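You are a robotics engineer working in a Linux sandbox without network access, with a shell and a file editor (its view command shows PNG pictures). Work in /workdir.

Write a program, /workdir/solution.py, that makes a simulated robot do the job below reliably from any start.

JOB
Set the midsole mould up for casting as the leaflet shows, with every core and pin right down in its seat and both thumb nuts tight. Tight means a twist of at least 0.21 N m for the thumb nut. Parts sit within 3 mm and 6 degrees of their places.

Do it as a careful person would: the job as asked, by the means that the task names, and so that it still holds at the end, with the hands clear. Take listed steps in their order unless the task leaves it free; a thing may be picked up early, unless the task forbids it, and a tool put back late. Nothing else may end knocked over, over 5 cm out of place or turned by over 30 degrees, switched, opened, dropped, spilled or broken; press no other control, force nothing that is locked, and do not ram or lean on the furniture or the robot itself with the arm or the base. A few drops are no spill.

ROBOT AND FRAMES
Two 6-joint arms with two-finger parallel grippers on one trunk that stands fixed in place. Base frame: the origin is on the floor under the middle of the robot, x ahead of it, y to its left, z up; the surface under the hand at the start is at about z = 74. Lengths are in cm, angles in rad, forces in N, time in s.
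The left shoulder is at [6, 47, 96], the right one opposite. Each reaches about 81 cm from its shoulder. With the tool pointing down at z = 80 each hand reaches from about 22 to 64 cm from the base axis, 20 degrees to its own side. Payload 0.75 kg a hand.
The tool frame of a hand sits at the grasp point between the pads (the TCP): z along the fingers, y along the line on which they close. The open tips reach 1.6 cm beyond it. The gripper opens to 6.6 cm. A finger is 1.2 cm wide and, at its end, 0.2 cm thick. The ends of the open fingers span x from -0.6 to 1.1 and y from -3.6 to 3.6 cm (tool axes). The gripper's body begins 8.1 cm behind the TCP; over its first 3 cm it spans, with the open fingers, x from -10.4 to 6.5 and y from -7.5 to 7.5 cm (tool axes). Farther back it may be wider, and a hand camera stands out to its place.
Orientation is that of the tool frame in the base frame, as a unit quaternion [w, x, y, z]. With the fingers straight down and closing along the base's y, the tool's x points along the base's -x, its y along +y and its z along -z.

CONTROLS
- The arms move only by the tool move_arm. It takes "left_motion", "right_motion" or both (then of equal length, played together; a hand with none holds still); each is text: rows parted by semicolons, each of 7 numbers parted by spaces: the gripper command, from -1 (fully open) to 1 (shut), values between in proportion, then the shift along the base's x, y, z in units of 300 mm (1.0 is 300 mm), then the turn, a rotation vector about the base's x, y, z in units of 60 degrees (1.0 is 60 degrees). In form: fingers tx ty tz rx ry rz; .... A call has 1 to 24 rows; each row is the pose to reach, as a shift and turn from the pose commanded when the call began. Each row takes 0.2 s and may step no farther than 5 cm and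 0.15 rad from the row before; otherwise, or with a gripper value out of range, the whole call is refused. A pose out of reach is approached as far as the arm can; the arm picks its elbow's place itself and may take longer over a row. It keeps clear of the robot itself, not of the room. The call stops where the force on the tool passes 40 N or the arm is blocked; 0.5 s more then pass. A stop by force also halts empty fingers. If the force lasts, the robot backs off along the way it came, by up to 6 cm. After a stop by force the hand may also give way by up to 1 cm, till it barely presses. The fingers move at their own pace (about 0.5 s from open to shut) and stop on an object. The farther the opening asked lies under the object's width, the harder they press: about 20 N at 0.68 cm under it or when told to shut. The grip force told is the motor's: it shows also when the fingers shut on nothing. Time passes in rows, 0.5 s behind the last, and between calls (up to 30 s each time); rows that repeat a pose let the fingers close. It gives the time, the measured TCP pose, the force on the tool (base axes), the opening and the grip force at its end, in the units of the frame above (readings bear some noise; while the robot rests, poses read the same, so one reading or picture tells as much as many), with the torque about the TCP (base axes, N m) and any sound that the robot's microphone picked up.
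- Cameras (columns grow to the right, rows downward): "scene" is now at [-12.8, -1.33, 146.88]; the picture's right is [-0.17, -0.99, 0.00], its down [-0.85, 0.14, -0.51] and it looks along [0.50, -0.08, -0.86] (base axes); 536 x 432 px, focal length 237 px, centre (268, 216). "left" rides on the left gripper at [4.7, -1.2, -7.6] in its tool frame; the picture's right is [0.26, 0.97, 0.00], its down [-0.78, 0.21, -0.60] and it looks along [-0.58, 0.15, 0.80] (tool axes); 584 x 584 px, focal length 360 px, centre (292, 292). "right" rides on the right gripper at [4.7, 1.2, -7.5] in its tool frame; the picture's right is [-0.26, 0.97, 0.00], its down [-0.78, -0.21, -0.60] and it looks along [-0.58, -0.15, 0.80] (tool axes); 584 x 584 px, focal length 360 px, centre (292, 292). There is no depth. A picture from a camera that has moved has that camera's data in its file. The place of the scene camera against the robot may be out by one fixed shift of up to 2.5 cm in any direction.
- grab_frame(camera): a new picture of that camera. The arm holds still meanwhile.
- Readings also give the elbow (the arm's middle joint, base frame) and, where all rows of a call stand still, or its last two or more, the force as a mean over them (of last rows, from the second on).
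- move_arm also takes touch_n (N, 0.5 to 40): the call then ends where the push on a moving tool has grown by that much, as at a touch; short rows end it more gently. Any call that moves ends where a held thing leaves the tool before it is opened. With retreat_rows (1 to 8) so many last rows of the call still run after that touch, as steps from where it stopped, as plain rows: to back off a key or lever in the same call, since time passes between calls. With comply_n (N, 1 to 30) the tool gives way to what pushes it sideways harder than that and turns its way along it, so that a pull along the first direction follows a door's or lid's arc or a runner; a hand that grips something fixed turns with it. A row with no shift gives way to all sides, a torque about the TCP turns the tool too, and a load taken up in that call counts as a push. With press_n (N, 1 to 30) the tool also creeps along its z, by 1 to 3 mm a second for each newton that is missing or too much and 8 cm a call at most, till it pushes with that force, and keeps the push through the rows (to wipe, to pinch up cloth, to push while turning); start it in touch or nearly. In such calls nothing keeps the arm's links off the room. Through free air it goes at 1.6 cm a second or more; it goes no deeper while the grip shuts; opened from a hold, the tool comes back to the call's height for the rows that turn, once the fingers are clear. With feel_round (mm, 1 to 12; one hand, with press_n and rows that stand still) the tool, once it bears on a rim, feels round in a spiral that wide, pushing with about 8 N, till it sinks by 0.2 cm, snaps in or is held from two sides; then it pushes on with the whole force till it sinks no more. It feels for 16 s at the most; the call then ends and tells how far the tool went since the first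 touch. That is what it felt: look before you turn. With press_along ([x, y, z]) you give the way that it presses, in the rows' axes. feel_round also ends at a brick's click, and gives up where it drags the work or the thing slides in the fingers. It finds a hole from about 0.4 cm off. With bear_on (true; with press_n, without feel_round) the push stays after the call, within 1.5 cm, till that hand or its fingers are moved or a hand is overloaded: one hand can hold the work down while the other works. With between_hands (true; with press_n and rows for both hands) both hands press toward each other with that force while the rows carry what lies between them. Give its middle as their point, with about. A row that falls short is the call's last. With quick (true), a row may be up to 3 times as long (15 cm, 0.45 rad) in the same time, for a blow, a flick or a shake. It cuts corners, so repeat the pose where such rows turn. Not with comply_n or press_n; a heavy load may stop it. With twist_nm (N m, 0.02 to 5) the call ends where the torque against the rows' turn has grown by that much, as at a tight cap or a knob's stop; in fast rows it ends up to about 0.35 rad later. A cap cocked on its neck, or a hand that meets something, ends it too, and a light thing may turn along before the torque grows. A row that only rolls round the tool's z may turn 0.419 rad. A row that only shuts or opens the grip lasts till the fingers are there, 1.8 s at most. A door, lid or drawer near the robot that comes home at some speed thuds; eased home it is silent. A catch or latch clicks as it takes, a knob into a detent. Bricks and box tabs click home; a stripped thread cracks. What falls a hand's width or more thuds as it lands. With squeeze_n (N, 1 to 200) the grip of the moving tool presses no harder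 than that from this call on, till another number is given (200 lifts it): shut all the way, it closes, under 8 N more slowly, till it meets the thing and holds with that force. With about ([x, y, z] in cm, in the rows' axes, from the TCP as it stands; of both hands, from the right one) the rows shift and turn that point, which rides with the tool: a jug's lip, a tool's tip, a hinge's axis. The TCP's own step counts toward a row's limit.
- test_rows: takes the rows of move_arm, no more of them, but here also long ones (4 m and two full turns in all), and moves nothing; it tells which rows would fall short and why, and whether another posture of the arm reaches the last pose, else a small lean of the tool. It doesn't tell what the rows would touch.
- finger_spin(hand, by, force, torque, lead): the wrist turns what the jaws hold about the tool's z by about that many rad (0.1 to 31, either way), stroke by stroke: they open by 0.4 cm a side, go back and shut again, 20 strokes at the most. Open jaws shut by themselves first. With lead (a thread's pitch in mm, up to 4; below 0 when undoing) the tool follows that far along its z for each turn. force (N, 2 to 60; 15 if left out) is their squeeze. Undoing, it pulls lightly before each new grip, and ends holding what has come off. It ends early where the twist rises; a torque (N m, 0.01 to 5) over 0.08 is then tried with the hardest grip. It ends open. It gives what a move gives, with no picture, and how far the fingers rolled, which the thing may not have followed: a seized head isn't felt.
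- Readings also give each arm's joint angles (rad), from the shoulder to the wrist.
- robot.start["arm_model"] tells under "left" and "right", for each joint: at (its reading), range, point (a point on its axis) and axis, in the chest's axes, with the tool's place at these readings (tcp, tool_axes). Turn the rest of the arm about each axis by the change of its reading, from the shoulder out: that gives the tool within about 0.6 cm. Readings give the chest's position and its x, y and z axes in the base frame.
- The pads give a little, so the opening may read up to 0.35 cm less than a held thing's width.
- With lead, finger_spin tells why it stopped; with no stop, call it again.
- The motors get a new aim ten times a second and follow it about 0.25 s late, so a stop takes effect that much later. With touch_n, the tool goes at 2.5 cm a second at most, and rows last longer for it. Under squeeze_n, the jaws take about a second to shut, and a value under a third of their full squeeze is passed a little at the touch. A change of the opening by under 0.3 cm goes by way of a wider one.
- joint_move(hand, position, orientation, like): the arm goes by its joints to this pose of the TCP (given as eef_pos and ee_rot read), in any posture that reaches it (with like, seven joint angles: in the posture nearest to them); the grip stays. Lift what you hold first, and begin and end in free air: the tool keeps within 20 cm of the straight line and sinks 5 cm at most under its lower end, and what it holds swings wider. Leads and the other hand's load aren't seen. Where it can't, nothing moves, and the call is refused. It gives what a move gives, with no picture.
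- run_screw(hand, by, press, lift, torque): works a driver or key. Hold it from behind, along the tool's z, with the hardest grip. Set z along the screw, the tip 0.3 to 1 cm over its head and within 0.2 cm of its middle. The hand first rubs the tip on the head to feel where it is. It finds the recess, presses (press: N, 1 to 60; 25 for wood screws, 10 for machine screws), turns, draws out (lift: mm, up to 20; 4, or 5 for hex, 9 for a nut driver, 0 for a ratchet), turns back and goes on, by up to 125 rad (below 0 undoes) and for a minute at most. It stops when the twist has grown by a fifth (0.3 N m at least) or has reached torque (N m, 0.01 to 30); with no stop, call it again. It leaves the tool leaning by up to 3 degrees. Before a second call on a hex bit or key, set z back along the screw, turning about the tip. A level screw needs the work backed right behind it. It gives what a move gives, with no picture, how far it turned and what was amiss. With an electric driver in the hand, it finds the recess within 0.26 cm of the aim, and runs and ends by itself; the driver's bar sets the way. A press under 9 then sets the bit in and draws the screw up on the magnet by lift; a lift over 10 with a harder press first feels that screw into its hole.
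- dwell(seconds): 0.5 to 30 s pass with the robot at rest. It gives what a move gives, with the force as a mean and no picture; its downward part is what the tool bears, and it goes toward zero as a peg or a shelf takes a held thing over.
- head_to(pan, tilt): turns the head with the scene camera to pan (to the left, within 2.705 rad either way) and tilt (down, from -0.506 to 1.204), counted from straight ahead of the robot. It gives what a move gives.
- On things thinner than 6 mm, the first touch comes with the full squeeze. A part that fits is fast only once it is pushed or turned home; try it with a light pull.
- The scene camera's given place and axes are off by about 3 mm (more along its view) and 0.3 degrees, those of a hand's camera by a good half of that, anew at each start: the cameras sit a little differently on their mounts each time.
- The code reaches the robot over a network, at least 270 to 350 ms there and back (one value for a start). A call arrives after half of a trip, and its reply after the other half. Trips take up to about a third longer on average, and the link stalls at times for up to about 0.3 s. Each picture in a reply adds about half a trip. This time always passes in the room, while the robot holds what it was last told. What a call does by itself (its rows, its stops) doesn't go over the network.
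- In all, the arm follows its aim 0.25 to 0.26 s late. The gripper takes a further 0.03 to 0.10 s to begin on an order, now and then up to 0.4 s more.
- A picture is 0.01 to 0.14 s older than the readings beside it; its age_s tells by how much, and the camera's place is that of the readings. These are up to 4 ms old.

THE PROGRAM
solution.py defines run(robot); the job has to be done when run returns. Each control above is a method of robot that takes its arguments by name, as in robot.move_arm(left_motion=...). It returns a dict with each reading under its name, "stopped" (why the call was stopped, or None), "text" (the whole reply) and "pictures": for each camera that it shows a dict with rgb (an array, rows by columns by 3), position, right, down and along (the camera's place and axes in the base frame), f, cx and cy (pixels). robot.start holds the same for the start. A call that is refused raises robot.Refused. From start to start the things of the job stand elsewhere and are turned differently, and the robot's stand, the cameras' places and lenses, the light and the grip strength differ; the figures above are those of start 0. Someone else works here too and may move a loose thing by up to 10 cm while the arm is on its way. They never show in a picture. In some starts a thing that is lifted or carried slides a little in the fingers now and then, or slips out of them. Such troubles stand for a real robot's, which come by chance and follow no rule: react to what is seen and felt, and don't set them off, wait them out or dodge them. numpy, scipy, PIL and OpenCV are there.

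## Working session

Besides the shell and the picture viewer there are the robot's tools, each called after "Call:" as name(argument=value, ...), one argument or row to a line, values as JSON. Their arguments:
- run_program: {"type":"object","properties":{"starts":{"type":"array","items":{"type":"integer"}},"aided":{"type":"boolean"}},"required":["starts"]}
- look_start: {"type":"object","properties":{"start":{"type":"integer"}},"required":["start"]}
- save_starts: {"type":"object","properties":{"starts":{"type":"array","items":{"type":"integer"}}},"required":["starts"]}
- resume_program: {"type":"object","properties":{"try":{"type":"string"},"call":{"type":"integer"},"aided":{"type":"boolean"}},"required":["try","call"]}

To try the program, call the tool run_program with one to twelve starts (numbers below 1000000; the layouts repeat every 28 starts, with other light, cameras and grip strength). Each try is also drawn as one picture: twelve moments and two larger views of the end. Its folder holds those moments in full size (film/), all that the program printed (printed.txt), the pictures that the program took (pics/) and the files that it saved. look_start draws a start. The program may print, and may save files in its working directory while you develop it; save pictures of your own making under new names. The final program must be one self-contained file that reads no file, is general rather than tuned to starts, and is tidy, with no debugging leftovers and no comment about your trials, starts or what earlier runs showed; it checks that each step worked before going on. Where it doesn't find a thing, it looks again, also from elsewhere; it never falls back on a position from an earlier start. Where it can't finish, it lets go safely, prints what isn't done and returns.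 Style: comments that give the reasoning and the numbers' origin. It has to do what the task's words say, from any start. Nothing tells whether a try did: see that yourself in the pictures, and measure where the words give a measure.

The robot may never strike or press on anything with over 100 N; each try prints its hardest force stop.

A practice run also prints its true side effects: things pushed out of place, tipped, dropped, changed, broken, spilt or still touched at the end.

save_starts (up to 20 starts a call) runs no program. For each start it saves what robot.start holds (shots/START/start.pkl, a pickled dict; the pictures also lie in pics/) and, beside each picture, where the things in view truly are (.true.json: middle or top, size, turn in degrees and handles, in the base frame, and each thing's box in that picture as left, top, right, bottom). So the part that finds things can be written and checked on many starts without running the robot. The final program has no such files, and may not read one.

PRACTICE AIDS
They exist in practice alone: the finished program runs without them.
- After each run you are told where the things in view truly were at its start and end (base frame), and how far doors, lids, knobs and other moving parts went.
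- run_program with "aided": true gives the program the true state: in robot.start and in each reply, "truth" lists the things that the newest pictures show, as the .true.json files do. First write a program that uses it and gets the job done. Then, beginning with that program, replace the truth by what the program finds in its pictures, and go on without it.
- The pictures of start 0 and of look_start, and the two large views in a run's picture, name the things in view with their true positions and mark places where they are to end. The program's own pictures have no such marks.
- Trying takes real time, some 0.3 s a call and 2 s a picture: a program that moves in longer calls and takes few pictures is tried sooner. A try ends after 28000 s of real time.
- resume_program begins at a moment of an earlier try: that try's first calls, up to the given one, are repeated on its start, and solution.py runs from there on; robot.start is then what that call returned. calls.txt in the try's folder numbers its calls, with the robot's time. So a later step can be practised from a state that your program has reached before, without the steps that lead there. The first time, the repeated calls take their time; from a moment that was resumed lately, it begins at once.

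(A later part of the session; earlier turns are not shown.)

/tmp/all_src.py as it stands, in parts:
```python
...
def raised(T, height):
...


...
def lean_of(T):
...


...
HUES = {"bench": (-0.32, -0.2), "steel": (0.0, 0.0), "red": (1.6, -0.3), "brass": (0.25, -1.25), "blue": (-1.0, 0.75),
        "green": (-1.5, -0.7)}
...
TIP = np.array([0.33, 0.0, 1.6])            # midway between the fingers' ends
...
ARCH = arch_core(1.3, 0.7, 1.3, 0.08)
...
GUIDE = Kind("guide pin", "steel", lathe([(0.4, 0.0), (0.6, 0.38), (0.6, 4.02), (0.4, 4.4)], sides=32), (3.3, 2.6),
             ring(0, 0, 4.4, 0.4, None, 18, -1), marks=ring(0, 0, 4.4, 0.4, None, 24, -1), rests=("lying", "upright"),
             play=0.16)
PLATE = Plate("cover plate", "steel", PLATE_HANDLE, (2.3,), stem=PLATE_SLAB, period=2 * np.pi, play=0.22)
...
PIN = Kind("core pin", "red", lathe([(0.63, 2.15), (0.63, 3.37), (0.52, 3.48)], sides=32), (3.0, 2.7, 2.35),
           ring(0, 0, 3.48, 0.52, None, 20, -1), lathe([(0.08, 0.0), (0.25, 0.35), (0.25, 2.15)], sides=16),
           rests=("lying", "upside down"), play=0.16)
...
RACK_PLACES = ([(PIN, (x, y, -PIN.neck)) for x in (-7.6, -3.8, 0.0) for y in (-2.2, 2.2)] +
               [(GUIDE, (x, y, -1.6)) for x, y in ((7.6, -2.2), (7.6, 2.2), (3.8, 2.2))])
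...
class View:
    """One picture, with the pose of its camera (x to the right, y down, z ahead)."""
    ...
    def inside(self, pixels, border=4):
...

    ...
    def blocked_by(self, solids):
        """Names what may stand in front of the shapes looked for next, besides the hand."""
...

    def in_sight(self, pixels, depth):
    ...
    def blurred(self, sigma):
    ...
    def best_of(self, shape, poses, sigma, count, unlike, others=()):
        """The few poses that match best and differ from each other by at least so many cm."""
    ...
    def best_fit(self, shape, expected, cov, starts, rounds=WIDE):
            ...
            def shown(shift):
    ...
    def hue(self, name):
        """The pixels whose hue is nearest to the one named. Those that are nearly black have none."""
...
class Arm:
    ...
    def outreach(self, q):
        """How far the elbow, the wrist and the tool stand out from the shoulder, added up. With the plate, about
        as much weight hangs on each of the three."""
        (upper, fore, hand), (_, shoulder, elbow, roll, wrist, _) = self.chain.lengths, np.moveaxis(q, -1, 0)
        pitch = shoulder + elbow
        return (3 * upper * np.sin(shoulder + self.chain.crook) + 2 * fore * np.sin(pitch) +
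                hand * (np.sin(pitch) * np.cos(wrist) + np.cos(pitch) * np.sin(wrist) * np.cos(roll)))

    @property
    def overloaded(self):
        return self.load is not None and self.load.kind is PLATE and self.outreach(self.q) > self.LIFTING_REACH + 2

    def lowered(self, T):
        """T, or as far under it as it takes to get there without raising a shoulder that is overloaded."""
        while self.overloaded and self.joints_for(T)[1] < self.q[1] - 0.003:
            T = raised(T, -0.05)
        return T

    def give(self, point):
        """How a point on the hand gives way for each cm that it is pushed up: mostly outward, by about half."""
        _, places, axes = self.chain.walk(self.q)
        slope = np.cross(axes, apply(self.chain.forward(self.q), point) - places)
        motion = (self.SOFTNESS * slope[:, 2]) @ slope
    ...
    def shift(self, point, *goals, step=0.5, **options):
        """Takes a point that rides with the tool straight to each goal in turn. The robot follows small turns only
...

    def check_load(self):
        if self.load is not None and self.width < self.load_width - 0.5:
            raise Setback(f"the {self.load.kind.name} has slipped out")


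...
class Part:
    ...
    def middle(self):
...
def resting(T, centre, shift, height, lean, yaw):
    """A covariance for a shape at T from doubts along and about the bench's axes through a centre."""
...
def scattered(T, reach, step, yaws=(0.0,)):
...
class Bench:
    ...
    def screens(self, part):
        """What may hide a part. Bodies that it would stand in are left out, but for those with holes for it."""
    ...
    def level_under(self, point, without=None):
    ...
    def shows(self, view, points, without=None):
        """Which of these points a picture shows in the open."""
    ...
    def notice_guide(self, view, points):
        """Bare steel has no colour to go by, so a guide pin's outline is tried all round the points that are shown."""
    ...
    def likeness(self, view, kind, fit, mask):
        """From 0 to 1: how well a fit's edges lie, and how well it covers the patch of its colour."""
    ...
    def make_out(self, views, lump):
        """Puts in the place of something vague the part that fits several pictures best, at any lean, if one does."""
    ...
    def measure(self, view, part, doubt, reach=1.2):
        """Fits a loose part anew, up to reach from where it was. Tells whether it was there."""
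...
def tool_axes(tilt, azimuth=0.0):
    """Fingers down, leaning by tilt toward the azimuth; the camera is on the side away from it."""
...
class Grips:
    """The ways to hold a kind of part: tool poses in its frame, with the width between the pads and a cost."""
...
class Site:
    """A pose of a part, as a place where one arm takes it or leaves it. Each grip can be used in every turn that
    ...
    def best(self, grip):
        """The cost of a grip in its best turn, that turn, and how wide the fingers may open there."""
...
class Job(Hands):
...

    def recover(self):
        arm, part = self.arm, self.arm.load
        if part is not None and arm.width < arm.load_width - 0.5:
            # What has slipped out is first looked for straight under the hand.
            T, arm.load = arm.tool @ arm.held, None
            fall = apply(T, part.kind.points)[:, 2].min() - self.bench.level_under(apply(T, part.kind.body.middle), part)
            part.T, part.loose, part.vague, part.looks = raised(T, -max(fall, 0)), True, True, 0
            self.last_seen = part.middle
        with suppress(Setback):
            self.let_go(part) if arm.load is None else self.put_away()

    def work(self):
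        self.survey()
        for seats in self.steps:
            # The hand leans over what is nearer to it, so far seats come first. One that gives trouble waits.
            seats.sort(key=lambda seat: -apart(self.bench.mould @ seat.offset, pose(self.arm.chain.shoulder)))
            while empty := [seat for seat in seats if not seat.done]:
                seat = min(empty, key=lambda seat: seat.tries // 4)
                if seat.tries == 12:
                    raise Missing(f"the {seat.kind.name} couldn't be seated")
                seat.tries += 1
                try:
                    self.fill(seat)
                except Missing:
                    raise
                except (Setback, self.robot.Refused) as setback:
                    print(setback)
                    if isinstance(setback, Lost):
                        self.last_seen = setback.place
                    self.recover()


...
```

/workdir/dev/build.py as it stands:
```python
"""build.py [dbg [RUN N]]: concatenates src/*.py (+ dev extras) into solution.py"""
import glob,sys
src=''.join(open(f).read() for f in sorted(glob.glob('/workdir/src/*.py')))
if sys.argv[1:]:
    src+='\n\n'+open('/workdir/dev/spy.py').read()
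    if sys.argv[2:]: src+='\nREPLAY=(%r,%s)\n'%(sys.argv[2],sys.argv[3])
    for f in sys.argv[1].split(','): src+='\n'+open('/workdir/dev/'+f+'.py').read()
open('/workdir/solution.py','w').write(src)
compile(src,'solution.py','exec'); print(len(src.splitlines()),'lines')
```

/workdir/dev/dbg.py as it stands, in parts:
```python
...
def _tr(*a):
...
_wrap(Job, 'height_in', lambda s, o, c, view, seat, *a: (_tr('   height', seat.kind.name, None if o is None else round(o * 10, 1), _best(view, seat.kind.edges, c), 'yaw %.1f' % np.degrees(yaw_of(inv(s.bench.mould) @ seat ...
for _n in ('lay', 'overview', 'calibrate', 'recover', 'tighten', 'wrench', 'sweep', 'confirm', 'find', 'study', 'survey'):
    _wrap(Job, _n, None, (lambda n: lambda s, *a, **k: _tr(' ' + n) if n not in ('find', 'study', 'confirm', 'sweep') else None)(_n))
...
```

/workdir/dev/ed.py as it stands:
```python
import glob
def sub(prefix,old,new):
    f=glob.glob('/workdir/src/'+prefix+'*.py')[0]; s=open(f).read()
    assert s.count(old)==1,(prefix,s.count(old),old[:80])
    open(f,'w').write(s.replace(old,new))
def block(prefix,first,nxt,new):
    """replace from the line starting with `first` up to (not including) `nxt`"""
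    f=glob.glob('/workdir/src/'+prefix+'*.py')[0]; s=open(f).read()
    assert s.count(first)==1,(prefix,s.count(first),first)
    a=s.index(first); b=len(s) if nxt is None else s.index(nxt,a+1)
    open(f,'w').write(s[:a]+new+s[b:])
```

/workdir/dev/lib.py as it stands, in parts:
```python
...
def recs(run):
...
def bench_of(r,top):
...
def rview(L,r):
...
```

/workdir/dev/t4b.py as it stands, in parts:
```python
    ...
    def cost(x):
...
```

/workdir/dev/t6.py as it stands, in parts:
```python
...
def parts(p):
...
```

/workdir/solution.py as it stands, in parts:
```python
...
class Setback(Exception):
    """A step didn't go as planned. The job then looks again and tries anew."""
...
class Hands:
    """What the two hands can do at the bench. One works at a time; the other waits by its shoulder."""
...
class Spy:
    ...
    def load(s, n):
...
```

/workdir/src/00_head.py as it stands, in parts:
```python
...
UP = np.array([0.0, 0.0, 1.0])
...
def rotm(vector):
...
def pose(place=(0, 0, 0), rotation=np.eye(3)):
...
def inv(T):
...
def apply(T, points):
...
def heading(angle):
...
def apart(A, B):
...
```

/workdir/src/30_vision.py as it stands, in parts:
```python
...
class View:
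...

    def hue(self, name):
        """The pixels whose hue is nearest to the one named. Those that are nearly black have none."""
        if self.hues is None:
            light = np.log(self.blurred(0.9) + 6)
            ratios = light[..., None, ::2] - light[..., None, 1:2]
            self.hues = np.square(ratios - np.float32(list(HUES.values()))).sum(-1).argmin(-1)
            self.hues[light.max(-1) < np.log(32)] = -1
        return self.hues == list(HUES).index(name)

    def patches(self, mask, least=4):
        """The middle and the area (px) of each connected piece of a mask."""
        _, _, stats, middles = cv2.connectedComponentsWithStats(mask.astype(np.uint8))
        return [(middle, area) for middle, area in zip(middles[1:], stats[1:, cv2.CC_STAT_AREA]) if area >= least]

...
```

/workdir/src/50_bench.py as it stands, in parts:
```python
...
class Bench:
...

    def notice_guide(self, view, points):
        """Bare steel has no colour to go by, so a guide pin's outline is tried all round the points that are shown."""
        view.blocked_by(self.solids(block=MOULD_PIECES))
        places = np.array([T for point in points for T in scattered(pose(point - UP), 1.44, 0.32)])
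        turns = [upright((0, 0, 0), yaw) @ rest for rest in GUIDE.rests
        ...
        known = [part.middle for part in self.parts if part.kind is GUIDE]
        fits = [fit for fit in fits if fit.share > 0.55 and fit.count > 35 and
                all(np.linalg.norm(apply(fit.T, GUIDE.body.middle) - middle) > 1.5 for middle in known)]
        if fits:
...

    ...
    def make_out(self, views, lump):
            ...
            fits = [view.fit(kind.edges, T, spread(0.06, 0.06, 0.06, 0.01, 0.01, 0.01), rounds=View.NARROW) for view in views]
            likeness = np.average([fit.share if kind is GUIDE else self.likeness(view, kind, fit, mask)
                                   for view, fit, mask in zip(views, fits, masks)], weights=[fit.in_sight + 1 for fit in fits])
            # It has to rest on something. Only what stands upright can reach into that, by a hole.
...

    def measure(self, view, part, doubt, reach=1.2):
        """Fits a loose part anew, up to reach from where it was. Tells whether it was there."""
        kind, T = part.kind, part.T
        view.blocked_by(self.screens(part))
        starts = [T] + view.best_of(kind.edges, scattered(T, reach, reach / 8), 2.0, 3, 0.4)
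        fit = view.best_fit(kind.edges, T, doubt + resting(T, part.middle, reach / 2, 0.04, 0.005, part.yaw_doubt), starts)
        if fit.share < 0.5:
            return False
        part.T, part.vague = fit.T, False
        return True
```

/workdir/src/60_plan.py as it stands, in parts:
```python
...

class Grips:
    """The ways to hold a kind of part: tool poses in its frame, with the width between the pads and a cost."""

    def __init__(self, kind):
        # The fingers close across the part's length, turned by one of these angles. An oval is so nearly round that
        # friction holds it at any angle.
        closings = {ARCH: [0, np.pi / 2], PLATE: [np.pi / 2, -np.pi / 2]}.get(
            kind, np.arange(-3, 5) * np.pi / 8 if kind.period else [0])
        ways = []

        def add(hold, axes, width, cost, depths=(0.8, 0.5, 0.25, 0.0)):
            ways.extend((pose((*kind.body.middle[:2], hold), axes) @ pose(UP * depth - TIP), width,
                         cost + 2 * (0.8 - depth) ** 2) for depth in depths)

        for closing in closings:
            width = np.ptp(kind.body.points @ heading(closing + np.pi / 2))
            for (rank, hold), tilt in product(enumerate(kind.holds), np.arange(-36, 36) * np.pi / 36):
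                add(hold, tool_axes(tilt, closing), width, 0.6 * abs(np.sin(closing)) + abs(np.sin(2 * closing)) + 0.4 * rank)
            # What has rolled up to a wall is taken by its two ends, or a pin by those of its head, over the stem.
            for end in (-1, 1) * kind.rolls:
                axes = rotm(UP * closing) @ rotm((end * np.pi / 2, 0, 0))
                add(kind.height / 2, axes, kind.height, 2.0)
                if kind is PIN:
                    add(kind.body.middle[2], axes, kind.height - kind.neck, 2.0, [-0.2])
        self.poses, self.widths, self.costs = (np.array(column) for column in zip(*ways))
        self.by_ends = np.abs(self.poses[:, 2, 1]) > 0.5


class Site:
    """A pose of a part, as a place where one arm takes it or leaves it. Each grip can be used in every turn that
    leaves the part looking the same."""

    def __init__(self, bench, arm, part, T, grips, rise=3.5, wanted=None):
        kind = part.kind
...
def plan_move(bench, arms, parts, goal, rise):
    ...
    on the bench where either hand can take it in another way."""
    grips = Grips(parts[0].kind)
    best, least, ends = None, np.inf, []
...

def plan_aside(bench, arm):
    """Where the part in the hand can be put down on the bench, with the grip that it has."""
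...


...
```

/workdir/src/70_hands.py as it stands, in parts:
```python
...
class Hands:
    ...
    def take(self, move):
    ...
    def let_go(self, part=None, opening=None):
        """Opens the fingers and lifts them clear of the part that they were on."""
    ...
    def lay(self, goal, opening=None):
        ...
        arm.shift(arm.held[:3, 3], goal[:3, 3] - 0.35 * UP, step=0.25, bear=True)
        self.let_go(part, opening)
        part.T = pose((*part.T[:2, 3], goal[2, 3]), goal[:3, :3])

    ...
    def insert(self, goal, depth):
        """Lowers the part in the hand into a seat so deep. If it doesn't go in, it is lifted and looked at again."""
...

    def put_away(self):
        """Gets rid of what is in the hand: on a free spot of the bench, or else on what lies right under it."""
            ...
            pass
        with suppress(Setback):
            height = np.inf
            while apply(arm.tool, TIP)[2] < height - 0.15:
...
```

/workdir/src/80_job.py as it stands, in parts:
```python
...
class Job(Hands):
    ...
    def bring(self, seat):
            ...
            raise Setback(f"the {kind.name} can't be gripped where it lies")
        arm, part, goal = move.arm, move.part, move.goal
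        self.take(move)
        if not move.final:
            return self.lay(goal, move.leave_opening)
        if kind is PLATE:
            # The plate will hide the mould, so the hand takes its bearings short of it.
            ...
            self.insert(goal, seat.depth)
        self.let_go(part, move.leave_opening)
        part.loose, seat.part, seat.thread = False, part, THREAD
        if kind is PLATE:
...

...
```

```bash
cd /workdir; awk '$1>=680 && $1<=835' runs/028_start20/trace.txt | grep -v -E "learn|settle|mouth" | sed -E 's/F \[[^]]*\]//; s/ +/ /g' | cut -c1-130 | head -120
```

```text
 683 1613 shut 1.15 30.0
 685 0 load 0.52/29 SLID vs grip [ 2.2 1.1 -2.6] lean 96.2 yaw -123.2 TRUE [30.4, -0.2, 76.9] y146 t90
 685 0 insert at [ 4.7 -2.3 -1.3]
 688 0 load 0.77/44 SLID vs grip [ 0.4 1.2 -0.8] lean 6.4 yaw -23.0 TRUE [41.2, -11.4, 81.4] y35 t7
 690 0 load 0.90/51 SLID vs grip [-1.7 0.4 3.1] lean 4.5 yaw -23.3 TRUE [41.1, -11.7, 81.5] y36 t12
 692 0 load 0.90/51 vs grip [ 0. 0.1 -0. ] lean 0.3 yaw -23.4 TRUE [41.1, -11.6, 81.8] y36 t8
 697 1640 push [ 0.7 1. -0.8] goal z 78.38 w 1.15 TRUE [41.1, -7.5, 78.2] y13 t0
 698 1642 push [ 1.3 1. -1.7] goal z 77.85 w 1.15 TRUE [41.1, -7.5, 78.2] y13 t0
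 699 1644 push [1.9 0.5 0.1] goal z 77.23 w 1.15 TRUE [41.1, -7.5, 78.2] y13 t0
 700 1646 push [2.4 0.3 1.8] goal z 76.79 w 1.15 TRUE [41.2, -11.5, 78.8] y37 t11
 701 1648 push [ 2.9 -0.3 3.4] goal z 76.52 w 1.15 TRUE [41.2, -11.5, 78.7] y37 t11
 702 1652 circle [2.7 0. 2.7] goal z 76.56 w 1.15 TRUE [41.1, -7.5, 78.2] y13 t0
 703 1656 circle [2.1 0.9 2.8] goal z 76.54 w 1.15 TRUE [41.1, -7.5, 78.2] y13 t0
 704 1660 circle [3.2 0. 3.2] goal z 76.52 w 1.15 TRUE [41.1, -7.5, 78.2] y13 t0
 705 1665 circle [2.5 1.2 2.9] goal z 76.52 w 1.15 TRUE [41.1, -7.5, 78.2] y13 t0
 705 1665 sink core pin False 9
 707 0 load 0.41/25 vs grip [ 0.3 -0.5 0.3] lean 2.0 yaw -22.8 TRUE [41.1, -11.5, 81.0] y36 t16
 709 0 load 0.49/28 SLID vs grip [-5. -1.7 7.7] lean 11.5 yaw -22.4 TRUE [41.3, -11.6, 81.8] y35 t14
 711 0 load 0.66/36 SLID vs grip [-0.6 -0.5 0.5] lean 3.5 yaw -21.6 TRUE [40.5, -11.4, 81.8] y36 t4
 713 0 load 0.72/39 vs grip [ 0.1 -0.1 0. ] lean 0.5 yaw -21.3 TRUE [40.9, -11.5, 81.7] y36 t4
 719 1686 push [-0.2 -2.1 3. ] goal z 78.37 w 1.15 TRUE [41.1, -7.5, 78.2] y13 t0
 720 1690 circle [-0.2 -2.1 3.6] goal z 78.32 w 1.15 TRUE [41.1, -7.5, 78.2] y13 t0
 721 1694 circle [ 0.1 -0.3 1.4] goal z 78.32 w 1.15 TRUE [41.1, -7.5, 78.2] y13 t0
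 722 1696 push [-1.1 -3.8 4.4] goal z 78.00 w 1.15 TRUE [41.1, -7.5, 78.2] y13 t0
 723 1700 circle [ 1. -2.5 4.6] goal z 78.14 w 1.15 TRUE [41.1, -7.5, 78.2] y13 t0
 724 1705 circle [-0.4 -2.1 3.1] goal z 78.14 w 1.15 TRUE [41.1, -7.5, 78.2] y13 t0
 725 1709 circle [-0.1 -0.8 3.3] goal z 78.14 w 1.15 TRUE [41.1, -7.5, 78.2] y13 t0
 726 1714 circle [ 1.3 -2.3 3.7] goal z 78.14 w 1.15 TRUE [41.1, -7.5, 78.2] y13 t0
 726 1714 sink core pin False 8
 728 0 load 0.87/47 SLID vs grip [ 2. -0.2 -3.2] lean 1.1 yaw -19.5 TRUE [40.8, -11.6, 81.6] y37 t3
 731 1722 push [ 0.6 -1.7 1.5] goal z 78.35 w 1.15 TRUE [41.1, -7.5, 78.2] y13 t0
 732 1726 circle [ 0.4 -2.4 3.1] goal z 78.20 w 1.15 TRUE [41.1, -7.5, 78.2] y13 t0
 733 1730 circle [ 0.3 -3.2 5.4] goal z 78.20 w 1.15 TRUE [40.9, -11.7, 80.6] y38 t3
 734 1735 circle [ 0.3 -2.2 3.3] goal z 78.20 w 1.15 TRUE [41.1, -7.5, 78.2] y13 t0
 735 1740 circle [-0.5 -2. 3.4] goal z 78.20 w 1.15 TRUE [41.1, -7.5, 78.2] y13 t0
 735 1740 sink core pin False 5
 737 0 load 0.77/42 vs grip [-0. -0. -0.] lean 2.1 yaw -19.4 TRUE [40.8, -11.5, 81.2] y37 t3
 739 0 load 0.85/47 vs grip [ 0. 0.1 -0.1] lean 0.2 yaw -19.4 TRUE [40.9, -11.3, 81.3] y38 t1
 743 1751 push [0.9 0.7 1.6] goal z 78.36 w 1.15 TRUE [41.1, -7.5, 78.2] y13 t0
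 744 1755 circle [ 0.7 -1. 2.9] goal z 78.22 w 1.15 TRUE [41.1, -7.5, 78.2] y13 t0
 745 1760 circle [0.7 1.1 3.6] goal z 78.22 w 1.15 TRUE [41.1, -7.5, 78.2] y13 t0
 746 1764 circle [-0.3 0.2 2.8] goal z 78.22 w 1.15 TRUE [41.1, -7.5, 78.2] y13 t0
 747 1768 circle [ 0.8 -1.3 3.1] goal z 78.19 w 1.15 TRUE [41.1, -7.5, 78.2] y13 t0
 747 1768 sink core pin False 5
 749 0 load 0.81/44 vs grip [ 0. 0.1 -0.1] lean 2.9 yaw -19.2 TRUE [40.9, -11.6, 81.0] y38 t3
 751 0 load 0.90/48 vs grip [-0.1 0.1 -0.2] lean 0.6 yaw -19.2 TRUE [41.0, -11.5, 81.7] y38 t1
 754 1779 push [ 0.9 -0.3 1.7] goal z 78.35 w 1.15 TRUE [41.1, -7.5, 78.2] y13 t0
 755 1783 circle [ 1.6 -1. 3. ] goal z 78.22 w 1.15 TRUE [41.1, -7.5, 78.2] y13 t0
 756 1787 circle [-0.7 -2.1 2.7] goal z 78.22 w 1.15 TRUE [41.1, -7.5, 78.2] y13 t0
 757 1792 circle [ 1.1 0.6 -1.4] goal z 78.19 w 1.15 TRUE [41.1, -7.5, 78.2] y13 t0
 758 1793 push [ 1.1 0.3 -0.6] goal z 77.59 w 1.15 TRUE [41.1, -7.5, 78.2] y13 t0
 759 1795 push [1.7 0.3 0.3] goal z 77.09 w 1.15 TRUE [41.1, -7.5, 78.2] y13 t0
 760 1797 push [ 1.9 -0.3 1.9] goal z 76.67 w 1.15 TRUE [41.2, -11.5, 78.7] y38 t8
 761 1799 push [ 2.9 -1.3 4.8] goal z 76.40 w 1.15 TRUE [41.2, -11.6, 78.7] y39 t8
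 762 1804 circle [ 2.7 -1.4 3.1] goal z 76.55 w 1.15 TRUE [41.2, -11.6, 78.7] y39 t11
 763 1808 circle [ 2.6 -1.6 4.6] goal z 76.55 w 1.15 TRUE [41.2, -11.7, 78.8] y39 t9
 764 1812 circle [ 2.2 -0.6 3. ] goal z 76.55 w 1.15 TRUE [41.2, -11.5, 78.7] y39 t9
 765 1817 circle [1.5 0. 3. ] goal z 76.55 w 1.15 TRUE [41.2, -11.5, 78.7] y39 t15
 765 1817 sink core pin False 12
 766 1819 SETBACK in insert : the core pin doesn't go in
 766 1819 recover
 767 1822 lay
 770 0 load 0.72/38 SLID vs grip [-4.7 -1. 5.4] lean 79.4 yaw -27.7 TRUE [36.6, 22.9, 77.1] y56 t79
 772 0 load 0.80/41 SLID vs grip [ 0.2 -0.3 -0.8] lean 88.5 yaw 2.1 TRUE [36.7, 23.0, 76.6] y61 t90
 774 0 load 0.79/40 vs grip [ 0.1 -0.1 -0.1] lean 90.0 yaw 60.4 TRUE [36.7, 23.0, 76.5] y61 t91
 775 1840 push [ 1.6 -1.1 2.8] goal z 74.28 w 1.15 TRUE [36.8, 22.9, 74.7] y61 t91
 777 1844 TAKE core pin left cost 6.2 tilt-0.52 az-0.53 st0.0 | tilt1.05 az-0.40 st0.8 tip [0. 0. 3.] 
 779 0 measure core pin True 0.60/43 moved [ 0.1 0.5 -0. ] at [36.2 25.8 74.6] yaw -55.1+-5.7 TRUE [36.7, 22.9, 74.6] y60 t90
 781 0 measure core pin True 0.59/42 moved [ 0.2 0.3 -0. ] at [36.2 25.8 74.6] yaw -61.9+-5.7 TRUE [36.7, 22.9, 74.6] y60 t90
 784 1855 shut 1.15 30.2
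 786 0 load 0.60/33 vs grip [ 0. -0.6 0.1] lean 90.1 yaw 69.5 TRUE [36.6, 23.1, 76.7] y58 t89
 786 0 insert at [ 4.7 -2.3 -1.3]
 789 0 load 0.83/47 vs grip [ 0.3 -0.5 -0.1] lean 0.4 yaw -22.7 TRUE [41.3, -11.7, 81.8] y33 t1
 795 1878 push [0.8 0.5 1.8] goal z 78.38 w 1.15 TRUE [41.1, -7.5, 78.2] y13 t0
 796 1882 circle [ 1.9 -0.8 3.4] goal z 78.26 w 1.15 TRUE [41.1, -7.5, 78.2] y13 t0
 797 1887 circle [ 2. -0.5 3.5] goal z 78.26 w 1.15 TRUE [41.1, -7.5, 78.2] y13 t0
 798 1891 circle [1.6 0.7 1.2] goal z 78.26 w 1.15 TRUE [41.1, -7.5, 78.2] y13 t0
 799 1893 push [ 1.2 -0.3 1.8] goal z 77.93 w 1.15 TRUE [41.1, -7.5, 78.2] y13 t0
 800 1895 push [ 1.3 -0. 2.5] goal z 77.66 w 1.15 TRUE [41.1, -7.5, 78.2] y13 t0
 801 1896 push [ 1.5 -0.2 2.4] goal z 77.46 w 1.15 TRUE [41.1, -7.5, 78.2] y13 t0
 802 1898 push [ 1.7 -0.2 2. ] goal z 77.25 w 1.15 TRUE [41.1, -7.5, 78.2] y13 t0
 803 1900 push [ 2.1 -0.3 3.5] goal z 77.00 w 1.15 TRUE [41.1, -7.5, 78.2] y13 t0
 804 1904 circle [ 1.8 -1.2 3.2] goal z 77.05 w 1.15 TRUE [41.1, -11.5, 79.2] y36 t10
 805 1909 circle [ 0. -1.1 4.1] goal z 77.05 w 1.15 TRUE [41.1, -7.5, 78.2] y13 t0
 806 1913 circle [ 0.4 -0.6 2.4] goal z 77.05 w 1.15 TRUE [41.1, -7.5, 78.2] y13 t0
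 807 1918 circle [ 0.1 -1. 2.5] goal z 76.99 w 1.15 TRUE [41.1, -11.5, 79.1] y37 t15
 807 1918 sink core pin False 13
 809 0 load 0.80/43 vs grip [-0.6 -0. -0.2] lean 5.7 yaw -19.8 TRUE [41.1, -11.5, 81.4] y37 t12
 811 0 load 0.90/48 SLID vs grip [-1.5 0.2 1.5] lean 4.6 yaw -20.0 TRUE [41.2, -11.5, 81.7] y36 t7
 813 0 load 0.87/46 vs grip [-0. 0. -0.1] lean 0.2 yaw -19.9 TRUE [41.1, -11.5, 81.4] y36 t2
 815 1930 push [ 0.9 -0.4 0.8] goal z 78.35 w 1.15 TRUE [41.1, -7.5, 78.2] y13 t0
 816 1932 push [ 0.5 0.1 -0.1] goal z 77.98 w 1.15 TRUE [41.1, -7.5, 78.2] y13 t0
 817 1934 push [ 0.7 -0.8 -0.2] goal z 77.52 w 1.15 TRUE [41.1, -7.5, 78.2] y13 t0
 818 1935 push [ 1.6 -1.3 -0.9] goal z 77.05 w 1.15 TRUE [41.3, -11.7, 78.7] y37 t2
 819 1937 push [ 1.5 -1.4 1. ] goal z 76.51 w 1.15 TRUE [41.2, -11.7, 78.4] y37 t2
 820 1939 push [ 2.4 -2.1 2.3] goal z 76.16 w 1.15 TRUE [41.2, -11.7, 78.2] y38 t1
 820 1939 sink core pin True 6
 820 1939 inserted
 823 0 height core pin -0.6 0.96/34 yaw 71.9 TRUE [41.2, -11.7, 78.2] y38 t0
 823 0 TAKE sprue bush right cost 0.8 tilt0.17 az-1.24 st0.2 | tilt0.17 az-0.01 st0.1 tip [0.1 0. 1.3] 
 827 0 measure sprue bush True 0.86/70 moved [-0.3 0. -0.2] at [ 42. -48.8 74. ] yaw -72.3+-17.2 TRUE [41.7, -50.7, 75.1] y-112 t0
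 831 1964 shut 2.06 30.0
 833 0 load 0.95/60 vs grip [0.1 0. 0.3] lean 1.0 yaw -72.7 TRUE [41.8, -50.4, 77.5] y-112 t2
 833 0 insert at [6.6 0.3 0.1]
```

```bash
cd /workdir; cp -r src old/src028; python3 - <<'E'
import sys; sys.path.insert(0,'dev')
from ed import *
# lying parts
block('50','    def measure(self, view, part, doubt, reach=1.2):',None,'''    def measure(self, view, part, doubt, reach=1.2):
        """Fits a loose part anew, up to reach from where it was. Tells whether it was there. One that lies may be
        propped up a little, and less of its outline shows against its shadow."""
        kind, T, lying = part.kind, part.T, abs(part.T[2, 2]) < 0.7
        view.blocked_by(self.screens(part))
        starts = [T] + view.best_of(kind.edges, scattered(T, reach, reach / 8), 2.0, 3, 0.4)
        cov = doubt + resting(T, part.middle, reach / 2, 0.04, 0.04 if lying else 0.005, part.yaw_doubt)
        fit = view.best_fit(kind.edges, T, cov, starts)
        if fit.share < (0.38 if lying else 0.5):
            return False
        part.T, part.vague = fit.T, False
        return True
''')
# guide pin by its gleam
sub('50','''    def notice_guide(self, view, points):
        """Bare steel has no colour to go by, so a guide pin's outline is tried all round the points that are shown."""
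''','''    def notice_guide(self, view, points):
        """A guide pin has the mould's own colour, so its outline is tried all round the points that are shown."""
''')
sub('50','''        fits = [fit for fit in fits if fit.share > 0.55 and fit.count > 35 and
''','''        fits = [fit for fit in fits if fit.share > 0.55 and fit.count > 35 and view.gleams(fit.T) and
''')
sub('50','''            likeness = np.average([fit.share if kind is GUIDE else self.likeness(view, kind, fit, mask)
''','''            likeness = np.average([fit.share * view.gleams(fit.T) if kind is GUIDE else self.likeness(view, kind, fit, mask)
''')
sub('30','''    def patches(self, mask, least=4):''','''    def gleams(self, T):
        """Whether the picture shows the bright grey back of a guide pin at T. One that stands only mirrors what is
        around it, so that is granted."""
        axis = apply(inv(self.camera) @ T, np.outer(np.linspace(0.5, GUIDE.height - 0.5, 15), UP))
        pixels, light, bench = self.pixels(axis), self.blurred(0.9).mean(-1), self.hue("bench")
        x, y = pixels[self.inside(pixels) & self.in_sight(pixels, axis[:, 2] - 0.6)].astype(int).T
        bright = self.hue("steel")[y, x] & (light[y, x] * bench.sum() >= 0.6 * light[bench].sum())
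        return abs(T[2, 2]) > 0.7 or bright.sum() > 0.5 * len(bright)

    def patches(self, mask, least=4):''')
# grips
block('60','class Grips:','class Site:','''class Grips:
    """Ways to hold a part: tool poses in its frame, each with the width between the pads and a cost."""

    def __init__(self, ways):
        self.poses, self.widths, self.costs = (np.array(column) for column in zip(*ways))
        self.by_ends = np.abs(self.poses[:, 2, 1]) > 0.5


def grips_for(kind):
    # The fingers close across the part's length, turned by one of these angles. An oval is so nearly round that
    # friction holds it at any angle.
    closings = {ARCH: [0, np.pi / 2], PLATE: [np.pi / 2, -np.pi / 2]}.get(
        kind, np.arange(-3, 5) * np.pi / 8 if kind.period else [0])
    ways = []

    def add(hold, axes, width, cost, depths=(0.8, 0.5, 0.25, 0.0)):
        ways.extend((pose((*kind.body.middle[:2], hold), axes) @ pose(UP * depth - TIP), width,
                     cost + 2 * (0.8 - depth) ** 2) for depth in depths)

    for closing in closings:
        width = np.ptp(kind.body.points @ heading(closing + np.pi / 2))
        for (rank, hold), tilt in product(enumerate(kind.holds), np.arange(-36, 36) * np.pi / 36):
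            add(hold, tool_axes(tilt, closing), width, 0.6 * abs(np.sin(closing)) + abs(np.sin(2 * closing)) + 0.4 * rank)
        # What has rolled up to a wall is taken by its two ends, or a pin by those of its head, over the stem.
        for end in (-1, 1) * kind.rolls:
            axes = rotm(UP * closing) @ rotm((end * np.pi / 2, 0, 0))
            add(kind.height / 2, axes, kind.height, 2.0)
            if kind is PIN:
                add(kind.body.middle[2], axes, kind.height - kind.neck, 2.0, [-0.2])
    return Grips(ways)


''')
sub('60','grips = Grips(parts[0].kind)','grips = grips_for(parts[0].kind)')
sub('60','''def plan_aside(bench, arm):''','''def plan_turn(bench, arm, goal, rise):
    """The turn of a goal that best suits the hold that the hand has on its part, and how wide the fingers may open
    there. The goal is None if no turn will do."""
    hold = Grips([(inv(arm.held), arm.width + 0.15, 0.0)])
    _, turn, opening = Site(bench, arm, arm.load, goal, hold, rise).best(0)
    return (None, None) if turn is None else (goal @ turn, opening)


def plan_aside(bench, arm):''')
block('70','    def put_away(self):','        with suppress(Setback):\n            height = np.inf','''    def rack_up(self):
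        """Stands a pin in a free hole of the rack, where it can't roll or topple. Tells whether its hold allows that."""
        bench, part = self.bench, self.arm.load
        for kind, place in RACK_PLACES:
            T, depth = bench.rack @ pose(place), -place[2]
            if kind is part.kind and all(apart(T, other.T) > 1.5 for other in bench.parts if other is not part):
                goal, opening = plan_turn(bench, self.arm, T, depth + 1.4)
                if goal is not None:
                    self.insert(goal, depth)
                    self.let_go(part, opening)
                    part.T, part.racked = bench.rack @ pose(place), True
                    return True
        return False

    def put_away(self):
        """Gets rid of what is in the hand: into the rack, on a free spot of the bench, or else on what lies right
        under it."""
        arm = self.arm
        if not arm.overloaded:
            with suppress(Setback):
                arm.shift(TIP, apply(arm.tool, TIP) + 2.5 * UP)
                if self.rack_up():
                    return
            with suppress(Setback):
                arm.check_load()
                return self.lay(plan_aside(self.bench, arm))
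''')
sub('80','''        arm, part, goal = move.arm, move.part, move.goal
        self.take(move)
        if not move.final:
            return self.lay(goal, move.leave_opening)
''','''        arm, part, goal, opening = move.arm, move.part, move.goal, move.leave_opening
        self.take(move)
        if np.abs(arm.held @ move.grip - np.eye(4)).max() > 0.3 and kind is not PLATE:
            # It has slid in the fingers, so another turn of the hand may now suit it better.
            choice = plan_turn(bench, arm, goal, seat.depth + 1.4)
            goal, opening = (goal, opening) if choice[0] is None else choice
        if not move.final:
            return self.lay(goal, opening)
''')
sub('80','''        self.let_go(part, move.leave_opening)
        part.loose, seat.part''','''        self.let_go(part, opening)
        part.loose, seat.part''')
E
grep -n "class Setback" -A14 src/00_head.py; sed -n '/def put_away/,$p' src/70_hands.py
```

```text
15:class Setback(Exception):
16-    """A step didn't go as planned. The job then looks again and tries anew."""
17-
18-
19-class Lost(Setback):
20-    """A part is no longer at the place where it was."""
21-
22-    def __init__(self, place, message):
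23-        super().__init__(message)
24-        self.place = place
25-
26-
27-class Missing(Setback):
28-    """Trying anew wouldn't help."""
29-
    def put_away(self):
        """Gets rid of what is in the hand: into the rack, on a free spot of the bench, or else on what lies right
        under it."""
        arm = self.arm
        if not arm.overloaded:
            with suppress(Setback):
                arm.shift(TIP, apply(arm.tool, TIP) + 2.5 * UP)
                if self.rack_up():
                    return
            with suppress(Setback):
                arm.check_load()
                return self.lay(plan_aside(self.bench, arm))
        with suppress(Setback):
            height = np.inf
            while apply(arm.tool, TIP)[2] < height - 0.15:
                height = apply(arm.tool, TIP)[2]
                arm.shift(TIP, apply(arm.tool, TIP) - 0.6 * UP, bear=True)
        self.let_go()
```

```bash
cd /workdir; python3 - <<'E'
import sys; sys.path.insert(0,'dev')
from ed import *
block('70','    def rack_up(self):',None,'''    def rack_up(self):
        """Stands a pin in a free hole of the rack, where it can't roll or topple, if its hold allows that."""
        bench, part = self.bench, self.arm.load
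        for kind, place in RACK_PLACES:
            T, depth = bench.rack @ pose(place), -place[2]
            if kind is part.kind and all(apart(T, other.T) > 1.5 for other in bench.parts if other is not part):
                goal, opening = plan_turn(bench, self.arm, T, depth + 1.4)
                if goal is not None:
                    self.insert(goal, depth)
                    self.let_go(part, opening)
                    part.T, part.racked = bench.rack @ pose(place), True
                    return

    def lay_aside(self):
        self.lay(plan_aside(self.bench, self.arm))

    def lift(self):
        self.arm.shift(TIP, apply(self.arm.tool, TIP) + 2.5 * UP)

    def lower(self):
        """Goes down until the part in the hand bears on something."""
        arm, height = self.arm, np.inf
        while apply(arm.tool, TIP)[2] < height - 0.15:
            height = apply(arm.tool, TIP)[2]
            arm.shift(TIP, apply(arm.tool, TIP) - 0.6 * UP, bear=True)
''')
block('80','    def recover(self):','    def work(self):','''    def recover(self):
        """Empties the hand and takes it clear. What it holds goes into the rack, on a free spot of the bench, or else
        on what lies right under it."""
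        arm, part = self.arm, self.arm.load
        for step in [self.lift, self.rack_up, self.lay_aside] * (not arm.overloaded) + [self.lower]:
            if arm.load is not None and not arm.slipped:
                with suppress(Setback, self.robot.Refused):
                    step()
        if arm.slipped:
            # What has slipped out is first looked for straight under the hand.
            T, arm.load = arm.tool @ arm.held, None
            fall = apply(T, part.kind.points)[:, 2].min() - self.bench.level_under(apply(T, part.kind.body.middle), part)
            part.T, part.loose, part.vague, part.looks = raised(T, -max(fall, 0)), True, True, 0
            self.last_seen = part.middle
        with suppress(Setback, self.robot.Refused):
            self.let_go(part)

''')
sub('40','''    def check_load(self):
        if self.load is not None and self.width < self.load_width - 0.5:
''','''    @property
    def slipped(self):
        return self.load is not None and self.width < self.load_width - 0.5

    def check_load(self):
        if self.slipped:
''')
E
cat > dev/b7.py <<'E'
exec(open('/workdir/dev/lib.py').read())
import time
R,top,L=recs('028_start27')
for r in R:
    if r['what']=='notice' and r['n'] in (197,205,233,241,263,275,287,295,308):
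        b=bench_of(r,top); v=rview(L,r)
        points=np.array([(x,y,b.level_under(np.array([x,y,0.0]))+1.0) for x,y in View.GRID[::8,::8][b.top[::8,::8]]])
        done=b.shows(v,points)&(np.linalg.norm(points-v.camera[:3,3],axis=1)<30)
        n=len(b.parts); t=time.time(); b.notice_guide(v,points[done]); print(r['n'],done.sum(),[(p.middle,round(np.degrees(lean_of(p.T)))) for p in b.parts[n:]],round(time.time()-t,1))
    if r['what']=='make_out' and r['parts'][r['index']][0]=='guide pin':
        b=bench_of(r,top); lump=b.parts[r['index']]; n=len(b.parts); b.make_out([rview(L,v) for v in r['views']],lump); print('  make_out',r['n'],lump.middle,[(p.middle,round(np.degrees(lean_of(p.T)))) for p in b.parts[n-1:]])
E
python3 dev/b7.py
```

```text
  make_out 191 [ 36.223 -25.644  76.2  ] []
197 50 [(array([ 41.733, -19.675,  75.04 ]), 92)] 5.1
  make_out 199 [ 41.541 -21.774  75.282] []
205 55 [(array([ 41.627, -21.902,  75.219]), 93)] 5.5
  make_out 207 [ 44.033 -35.82   75.204] []
  make_out 222 [ 43.284 -35.889  76.282] []
233 41 [(array([ 52.728, -23.145,  74.91 ]), 91)] 4.2
  make_out 235 [ 54.404 -21.465  74.66 ] []
241 50 [(array([ 51.79 , -23.597,  76.232]), 2)] 6.6
  make_out 243 [ 51.79  -29.496  77.585] []
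263 25 [] 2.9
  make_out 267 [ 53.82  -19.112  78.528] []
275 37 [] 3.6
  make_out 277 [46.513  3.534 78.382] []
287 48 [(array([45.785, -4.056, 79.834]), 4)] 5.7
  make_out 289 [ 53.622 -23.283  74.746] []
295 55 [(array([41.753,  4.477, 75.186]), 95)] 6.0
  make_out 297 [41.753  4.477 75.186] []
308 50 [(array([ 37.94 , -24.699,  74.217]), 89)] 6.4
  make_out 310 [ 37.94  -24.699  74.217] [(array([ 37.81 , -24.395,  74.606]), 90)]
```

```bash
cd /workdir; python3 - <<'E'
import sys; sys.path.insert(0,'dev')
from ed import *
block('30','    def gleams(self, T):','    def patches(self','')
block('30','    def hue(self, name):','    def patches(self','''    def hue(self, name):
        """The pixels whose hue is nearest to the one named. Those that are nearly black have none, nor has the grey of
        the rack and the mould's base, which is far darker than the bench."""
        if self.hues is None:
            light = np.log(self.blurred(0.9) + 6)
            ratios = light[..., None, ::2] - light[..., None, 1:2]
            self.hues = np.square(ratios - np.float32(list(HUES.values()))).sum(-1).argmin(-1)
            self.hues[light.max(-1) < np.log(32)] = -1
            light, bench = light.mean(-1), self.hue("bench")
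            self.hues[self.hue("steel") & (light < light[bench].sum() / (bench.sum() + 1) - 0.5)] = -1
        return self.hues == list(HUES).index(name)

''')
sub('50','''        fits = [fit for fit in fits if fit.share > 0.55 and fit.count > 35 and view.gleams(fit.T) and
                all(np.linalg.norm(apply(fit.T, GUIDE.body.middle) - middle) > 1.5 for middle in known)]
        if fits:
            self.parts.append(Part(GUIDE, max(fits, key=lambda fit: fit.score).T, vague=True))
''','''        fits = [fit for fit in fits if fit.share > 0.5 and fit.count > 30 and
                all(np.linalg.norm(apply(fit.T, GUIDE.body.middle) - middle) > 1.5 for middle in known)]
        likenesses = [self.likeness(view, GUIDE, fit, view.hue("steel")) for fit in fits]
        if max(likenesses, default=0) > 0.5:
            self.parts.append(Part(GUIDE, fits[np.argmax(likenesses)].T, vague=True))
''')
sub('50','''            likeness = np.average([fit.share * view.gleams(fit.T) if kind is GUIDE else self.likeness(view, kind, fit, mask)
                                   for view, fit, mask in zip(views, fits, masks)], weights=[fit.in_sight + 1 for fit in fits])
''','''            likeness = np.average([self.likeness(view, kind, fit, mask) for view, fit, mask in zip(views, fits, masks)],
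                                  weights=[fit.in_sight + 1 for fit in fits])
''')
E
cat >> dev/b7.py <<'E'
E
sed -i 's/^R,top,L=recs/_l=Bench.likeness; G=[]\ndef l2(s,v,k,f,m):\n    o=_l(s,v,k,f,m); G.append((round(float(o),2),round(float(f.share),2),apply(f.T,k.body.middle).round(1).tolist())); return o\nBench.likeness=l2\nR,top,L=recs/; s/round(time.time()-t,1))$/sorted(G)[::-1][:2]); G.clear()/; s/for p in b.parts\[n-1:\]\])$/for p in b.parts[n-1:]],max(np.array([g[0] for g in G]).reshape(-1,3).tolist(),key=sum)); G.clear()/' dev/b7.py; python3 dev/b7.py
```

```text
  make_out 191 [ 36.223 -25.644  76.2  ] [] [0.42, 0.4, 0.25]
197 50 [(array([ 37.902, -24.544,  75.053]), 92)] [(0.7, 0.79, [37.9, -24.5, 75.1]), (0.62, 0.54, [37.8, -24.5, 74.6])]
  make_out 199 [ 41.541 -21.774  75.282] [] [0.27, 0.33, 0.37]
205 55 [(array([ 37.736, -24.588,  74.409]), 95)] [(0.61, 0.59, [37.7, -24.6, 74.4]), (0.46, 0.68, [41.6, -21.9, 75.2])]
  make_out 207 [ 44.033 -35.82   75.204] [] [0.38, 0.28, 0.18]
  make_out 222 [ 43.284 -35.889  76.282] [] [0.21, 0.24, 0.23]
233 41 [] [(0.45, 0.56, [52.7, -23.1, 74.9]), (0.45, 0.55, [52.4, -3.7, 79.9])]
  make_out 235 [ 54.404 -21.465  74.66 ] [] [0.55, 0.45, 0.43]
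241 50 [] [(0.38, 0.57, [51.8, -23.6, 76.2]), (0.38, 0.52, [39.0, -24.2, 75.0])]
  make_out 243 [ 51.79  -29.496  77.585] [] [0.2, 0.28, 0.2]
263 25 [] [(0.4, 0.74, [42.1, -19.7, 75.4]), (0.38, 0.71, [53.8, -19.1, 78.5])]
  make_out 267 [ 53.82  -19.112  78.528] [] [0.09, 0.42, 0.55]
275 37 [] [(0.45, 0.52, [46.6, 3.2, 78.6]), (0.43, 0.72, [40.3, -4.0, 74.9])]
  make_out 277 [46.513  3.534 78.382] [] [0.61, 0.47, 0.64]
287 48 [] [(0.47, 0.57, [45.8, -4.1, 79.8]), (0.46, 0.61, [53.6, -23.3, 74.7])]
  make_out 289 [ 53.622 -23.283  74.746] [] [0.61, 0.54, 0.41]
295 55 [(array([ 38.23 , -24.117,  74.376]), 91)] [(0.59, 0.55, [38.2, -24.1, 74.4]), (0.51, 0.8, [41.8, 3.6, 75.2])]
  make_out 297 [41.753  4.477 75.186] [] [0.29, 0.27, 0.33]
308 50 [(array([ 37.94 , -24.699,  74.217]), 89)] [(0.74, 0.87, [37.9, -24.7, 74.2]), (0.74, 0.87, [37.9, -24.7, 74.2])]
  make_out 310 [ 37.94  -24.699  74.217] [(array([ 37.81 , -24.395,  74.606]), 90)] [0.76, 0.81, 0.7]
```

```bash
cd /workdir; cat > dev/t1.py <<'E'
# ---- development only: exercises the way back into the rack once for each kind of pin
_ins = Hands.insert; _done = set()
def _ins2(s, goal, depth):
    k = s.arm.load.kind
    if k in (GUIDE, PIN) and k not in _done:
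        _done.add(k); _tr('INJECTED'); raise Setback('practice: put it back')
    return _ins(s, goal, depth)
Hands.insert = _ins2
E
sed -i "s/for _n in ('lay', 'overview'/for _n in ('rack_up', 'lower', 'lay', 'overview'/" dev/dbg.py; python3 dev/build.py dbg,t1; python3 -m pyflakes solution.py 2>&1 | head
```

```text
2581 lines
python3.13: No module named pyflakes
```

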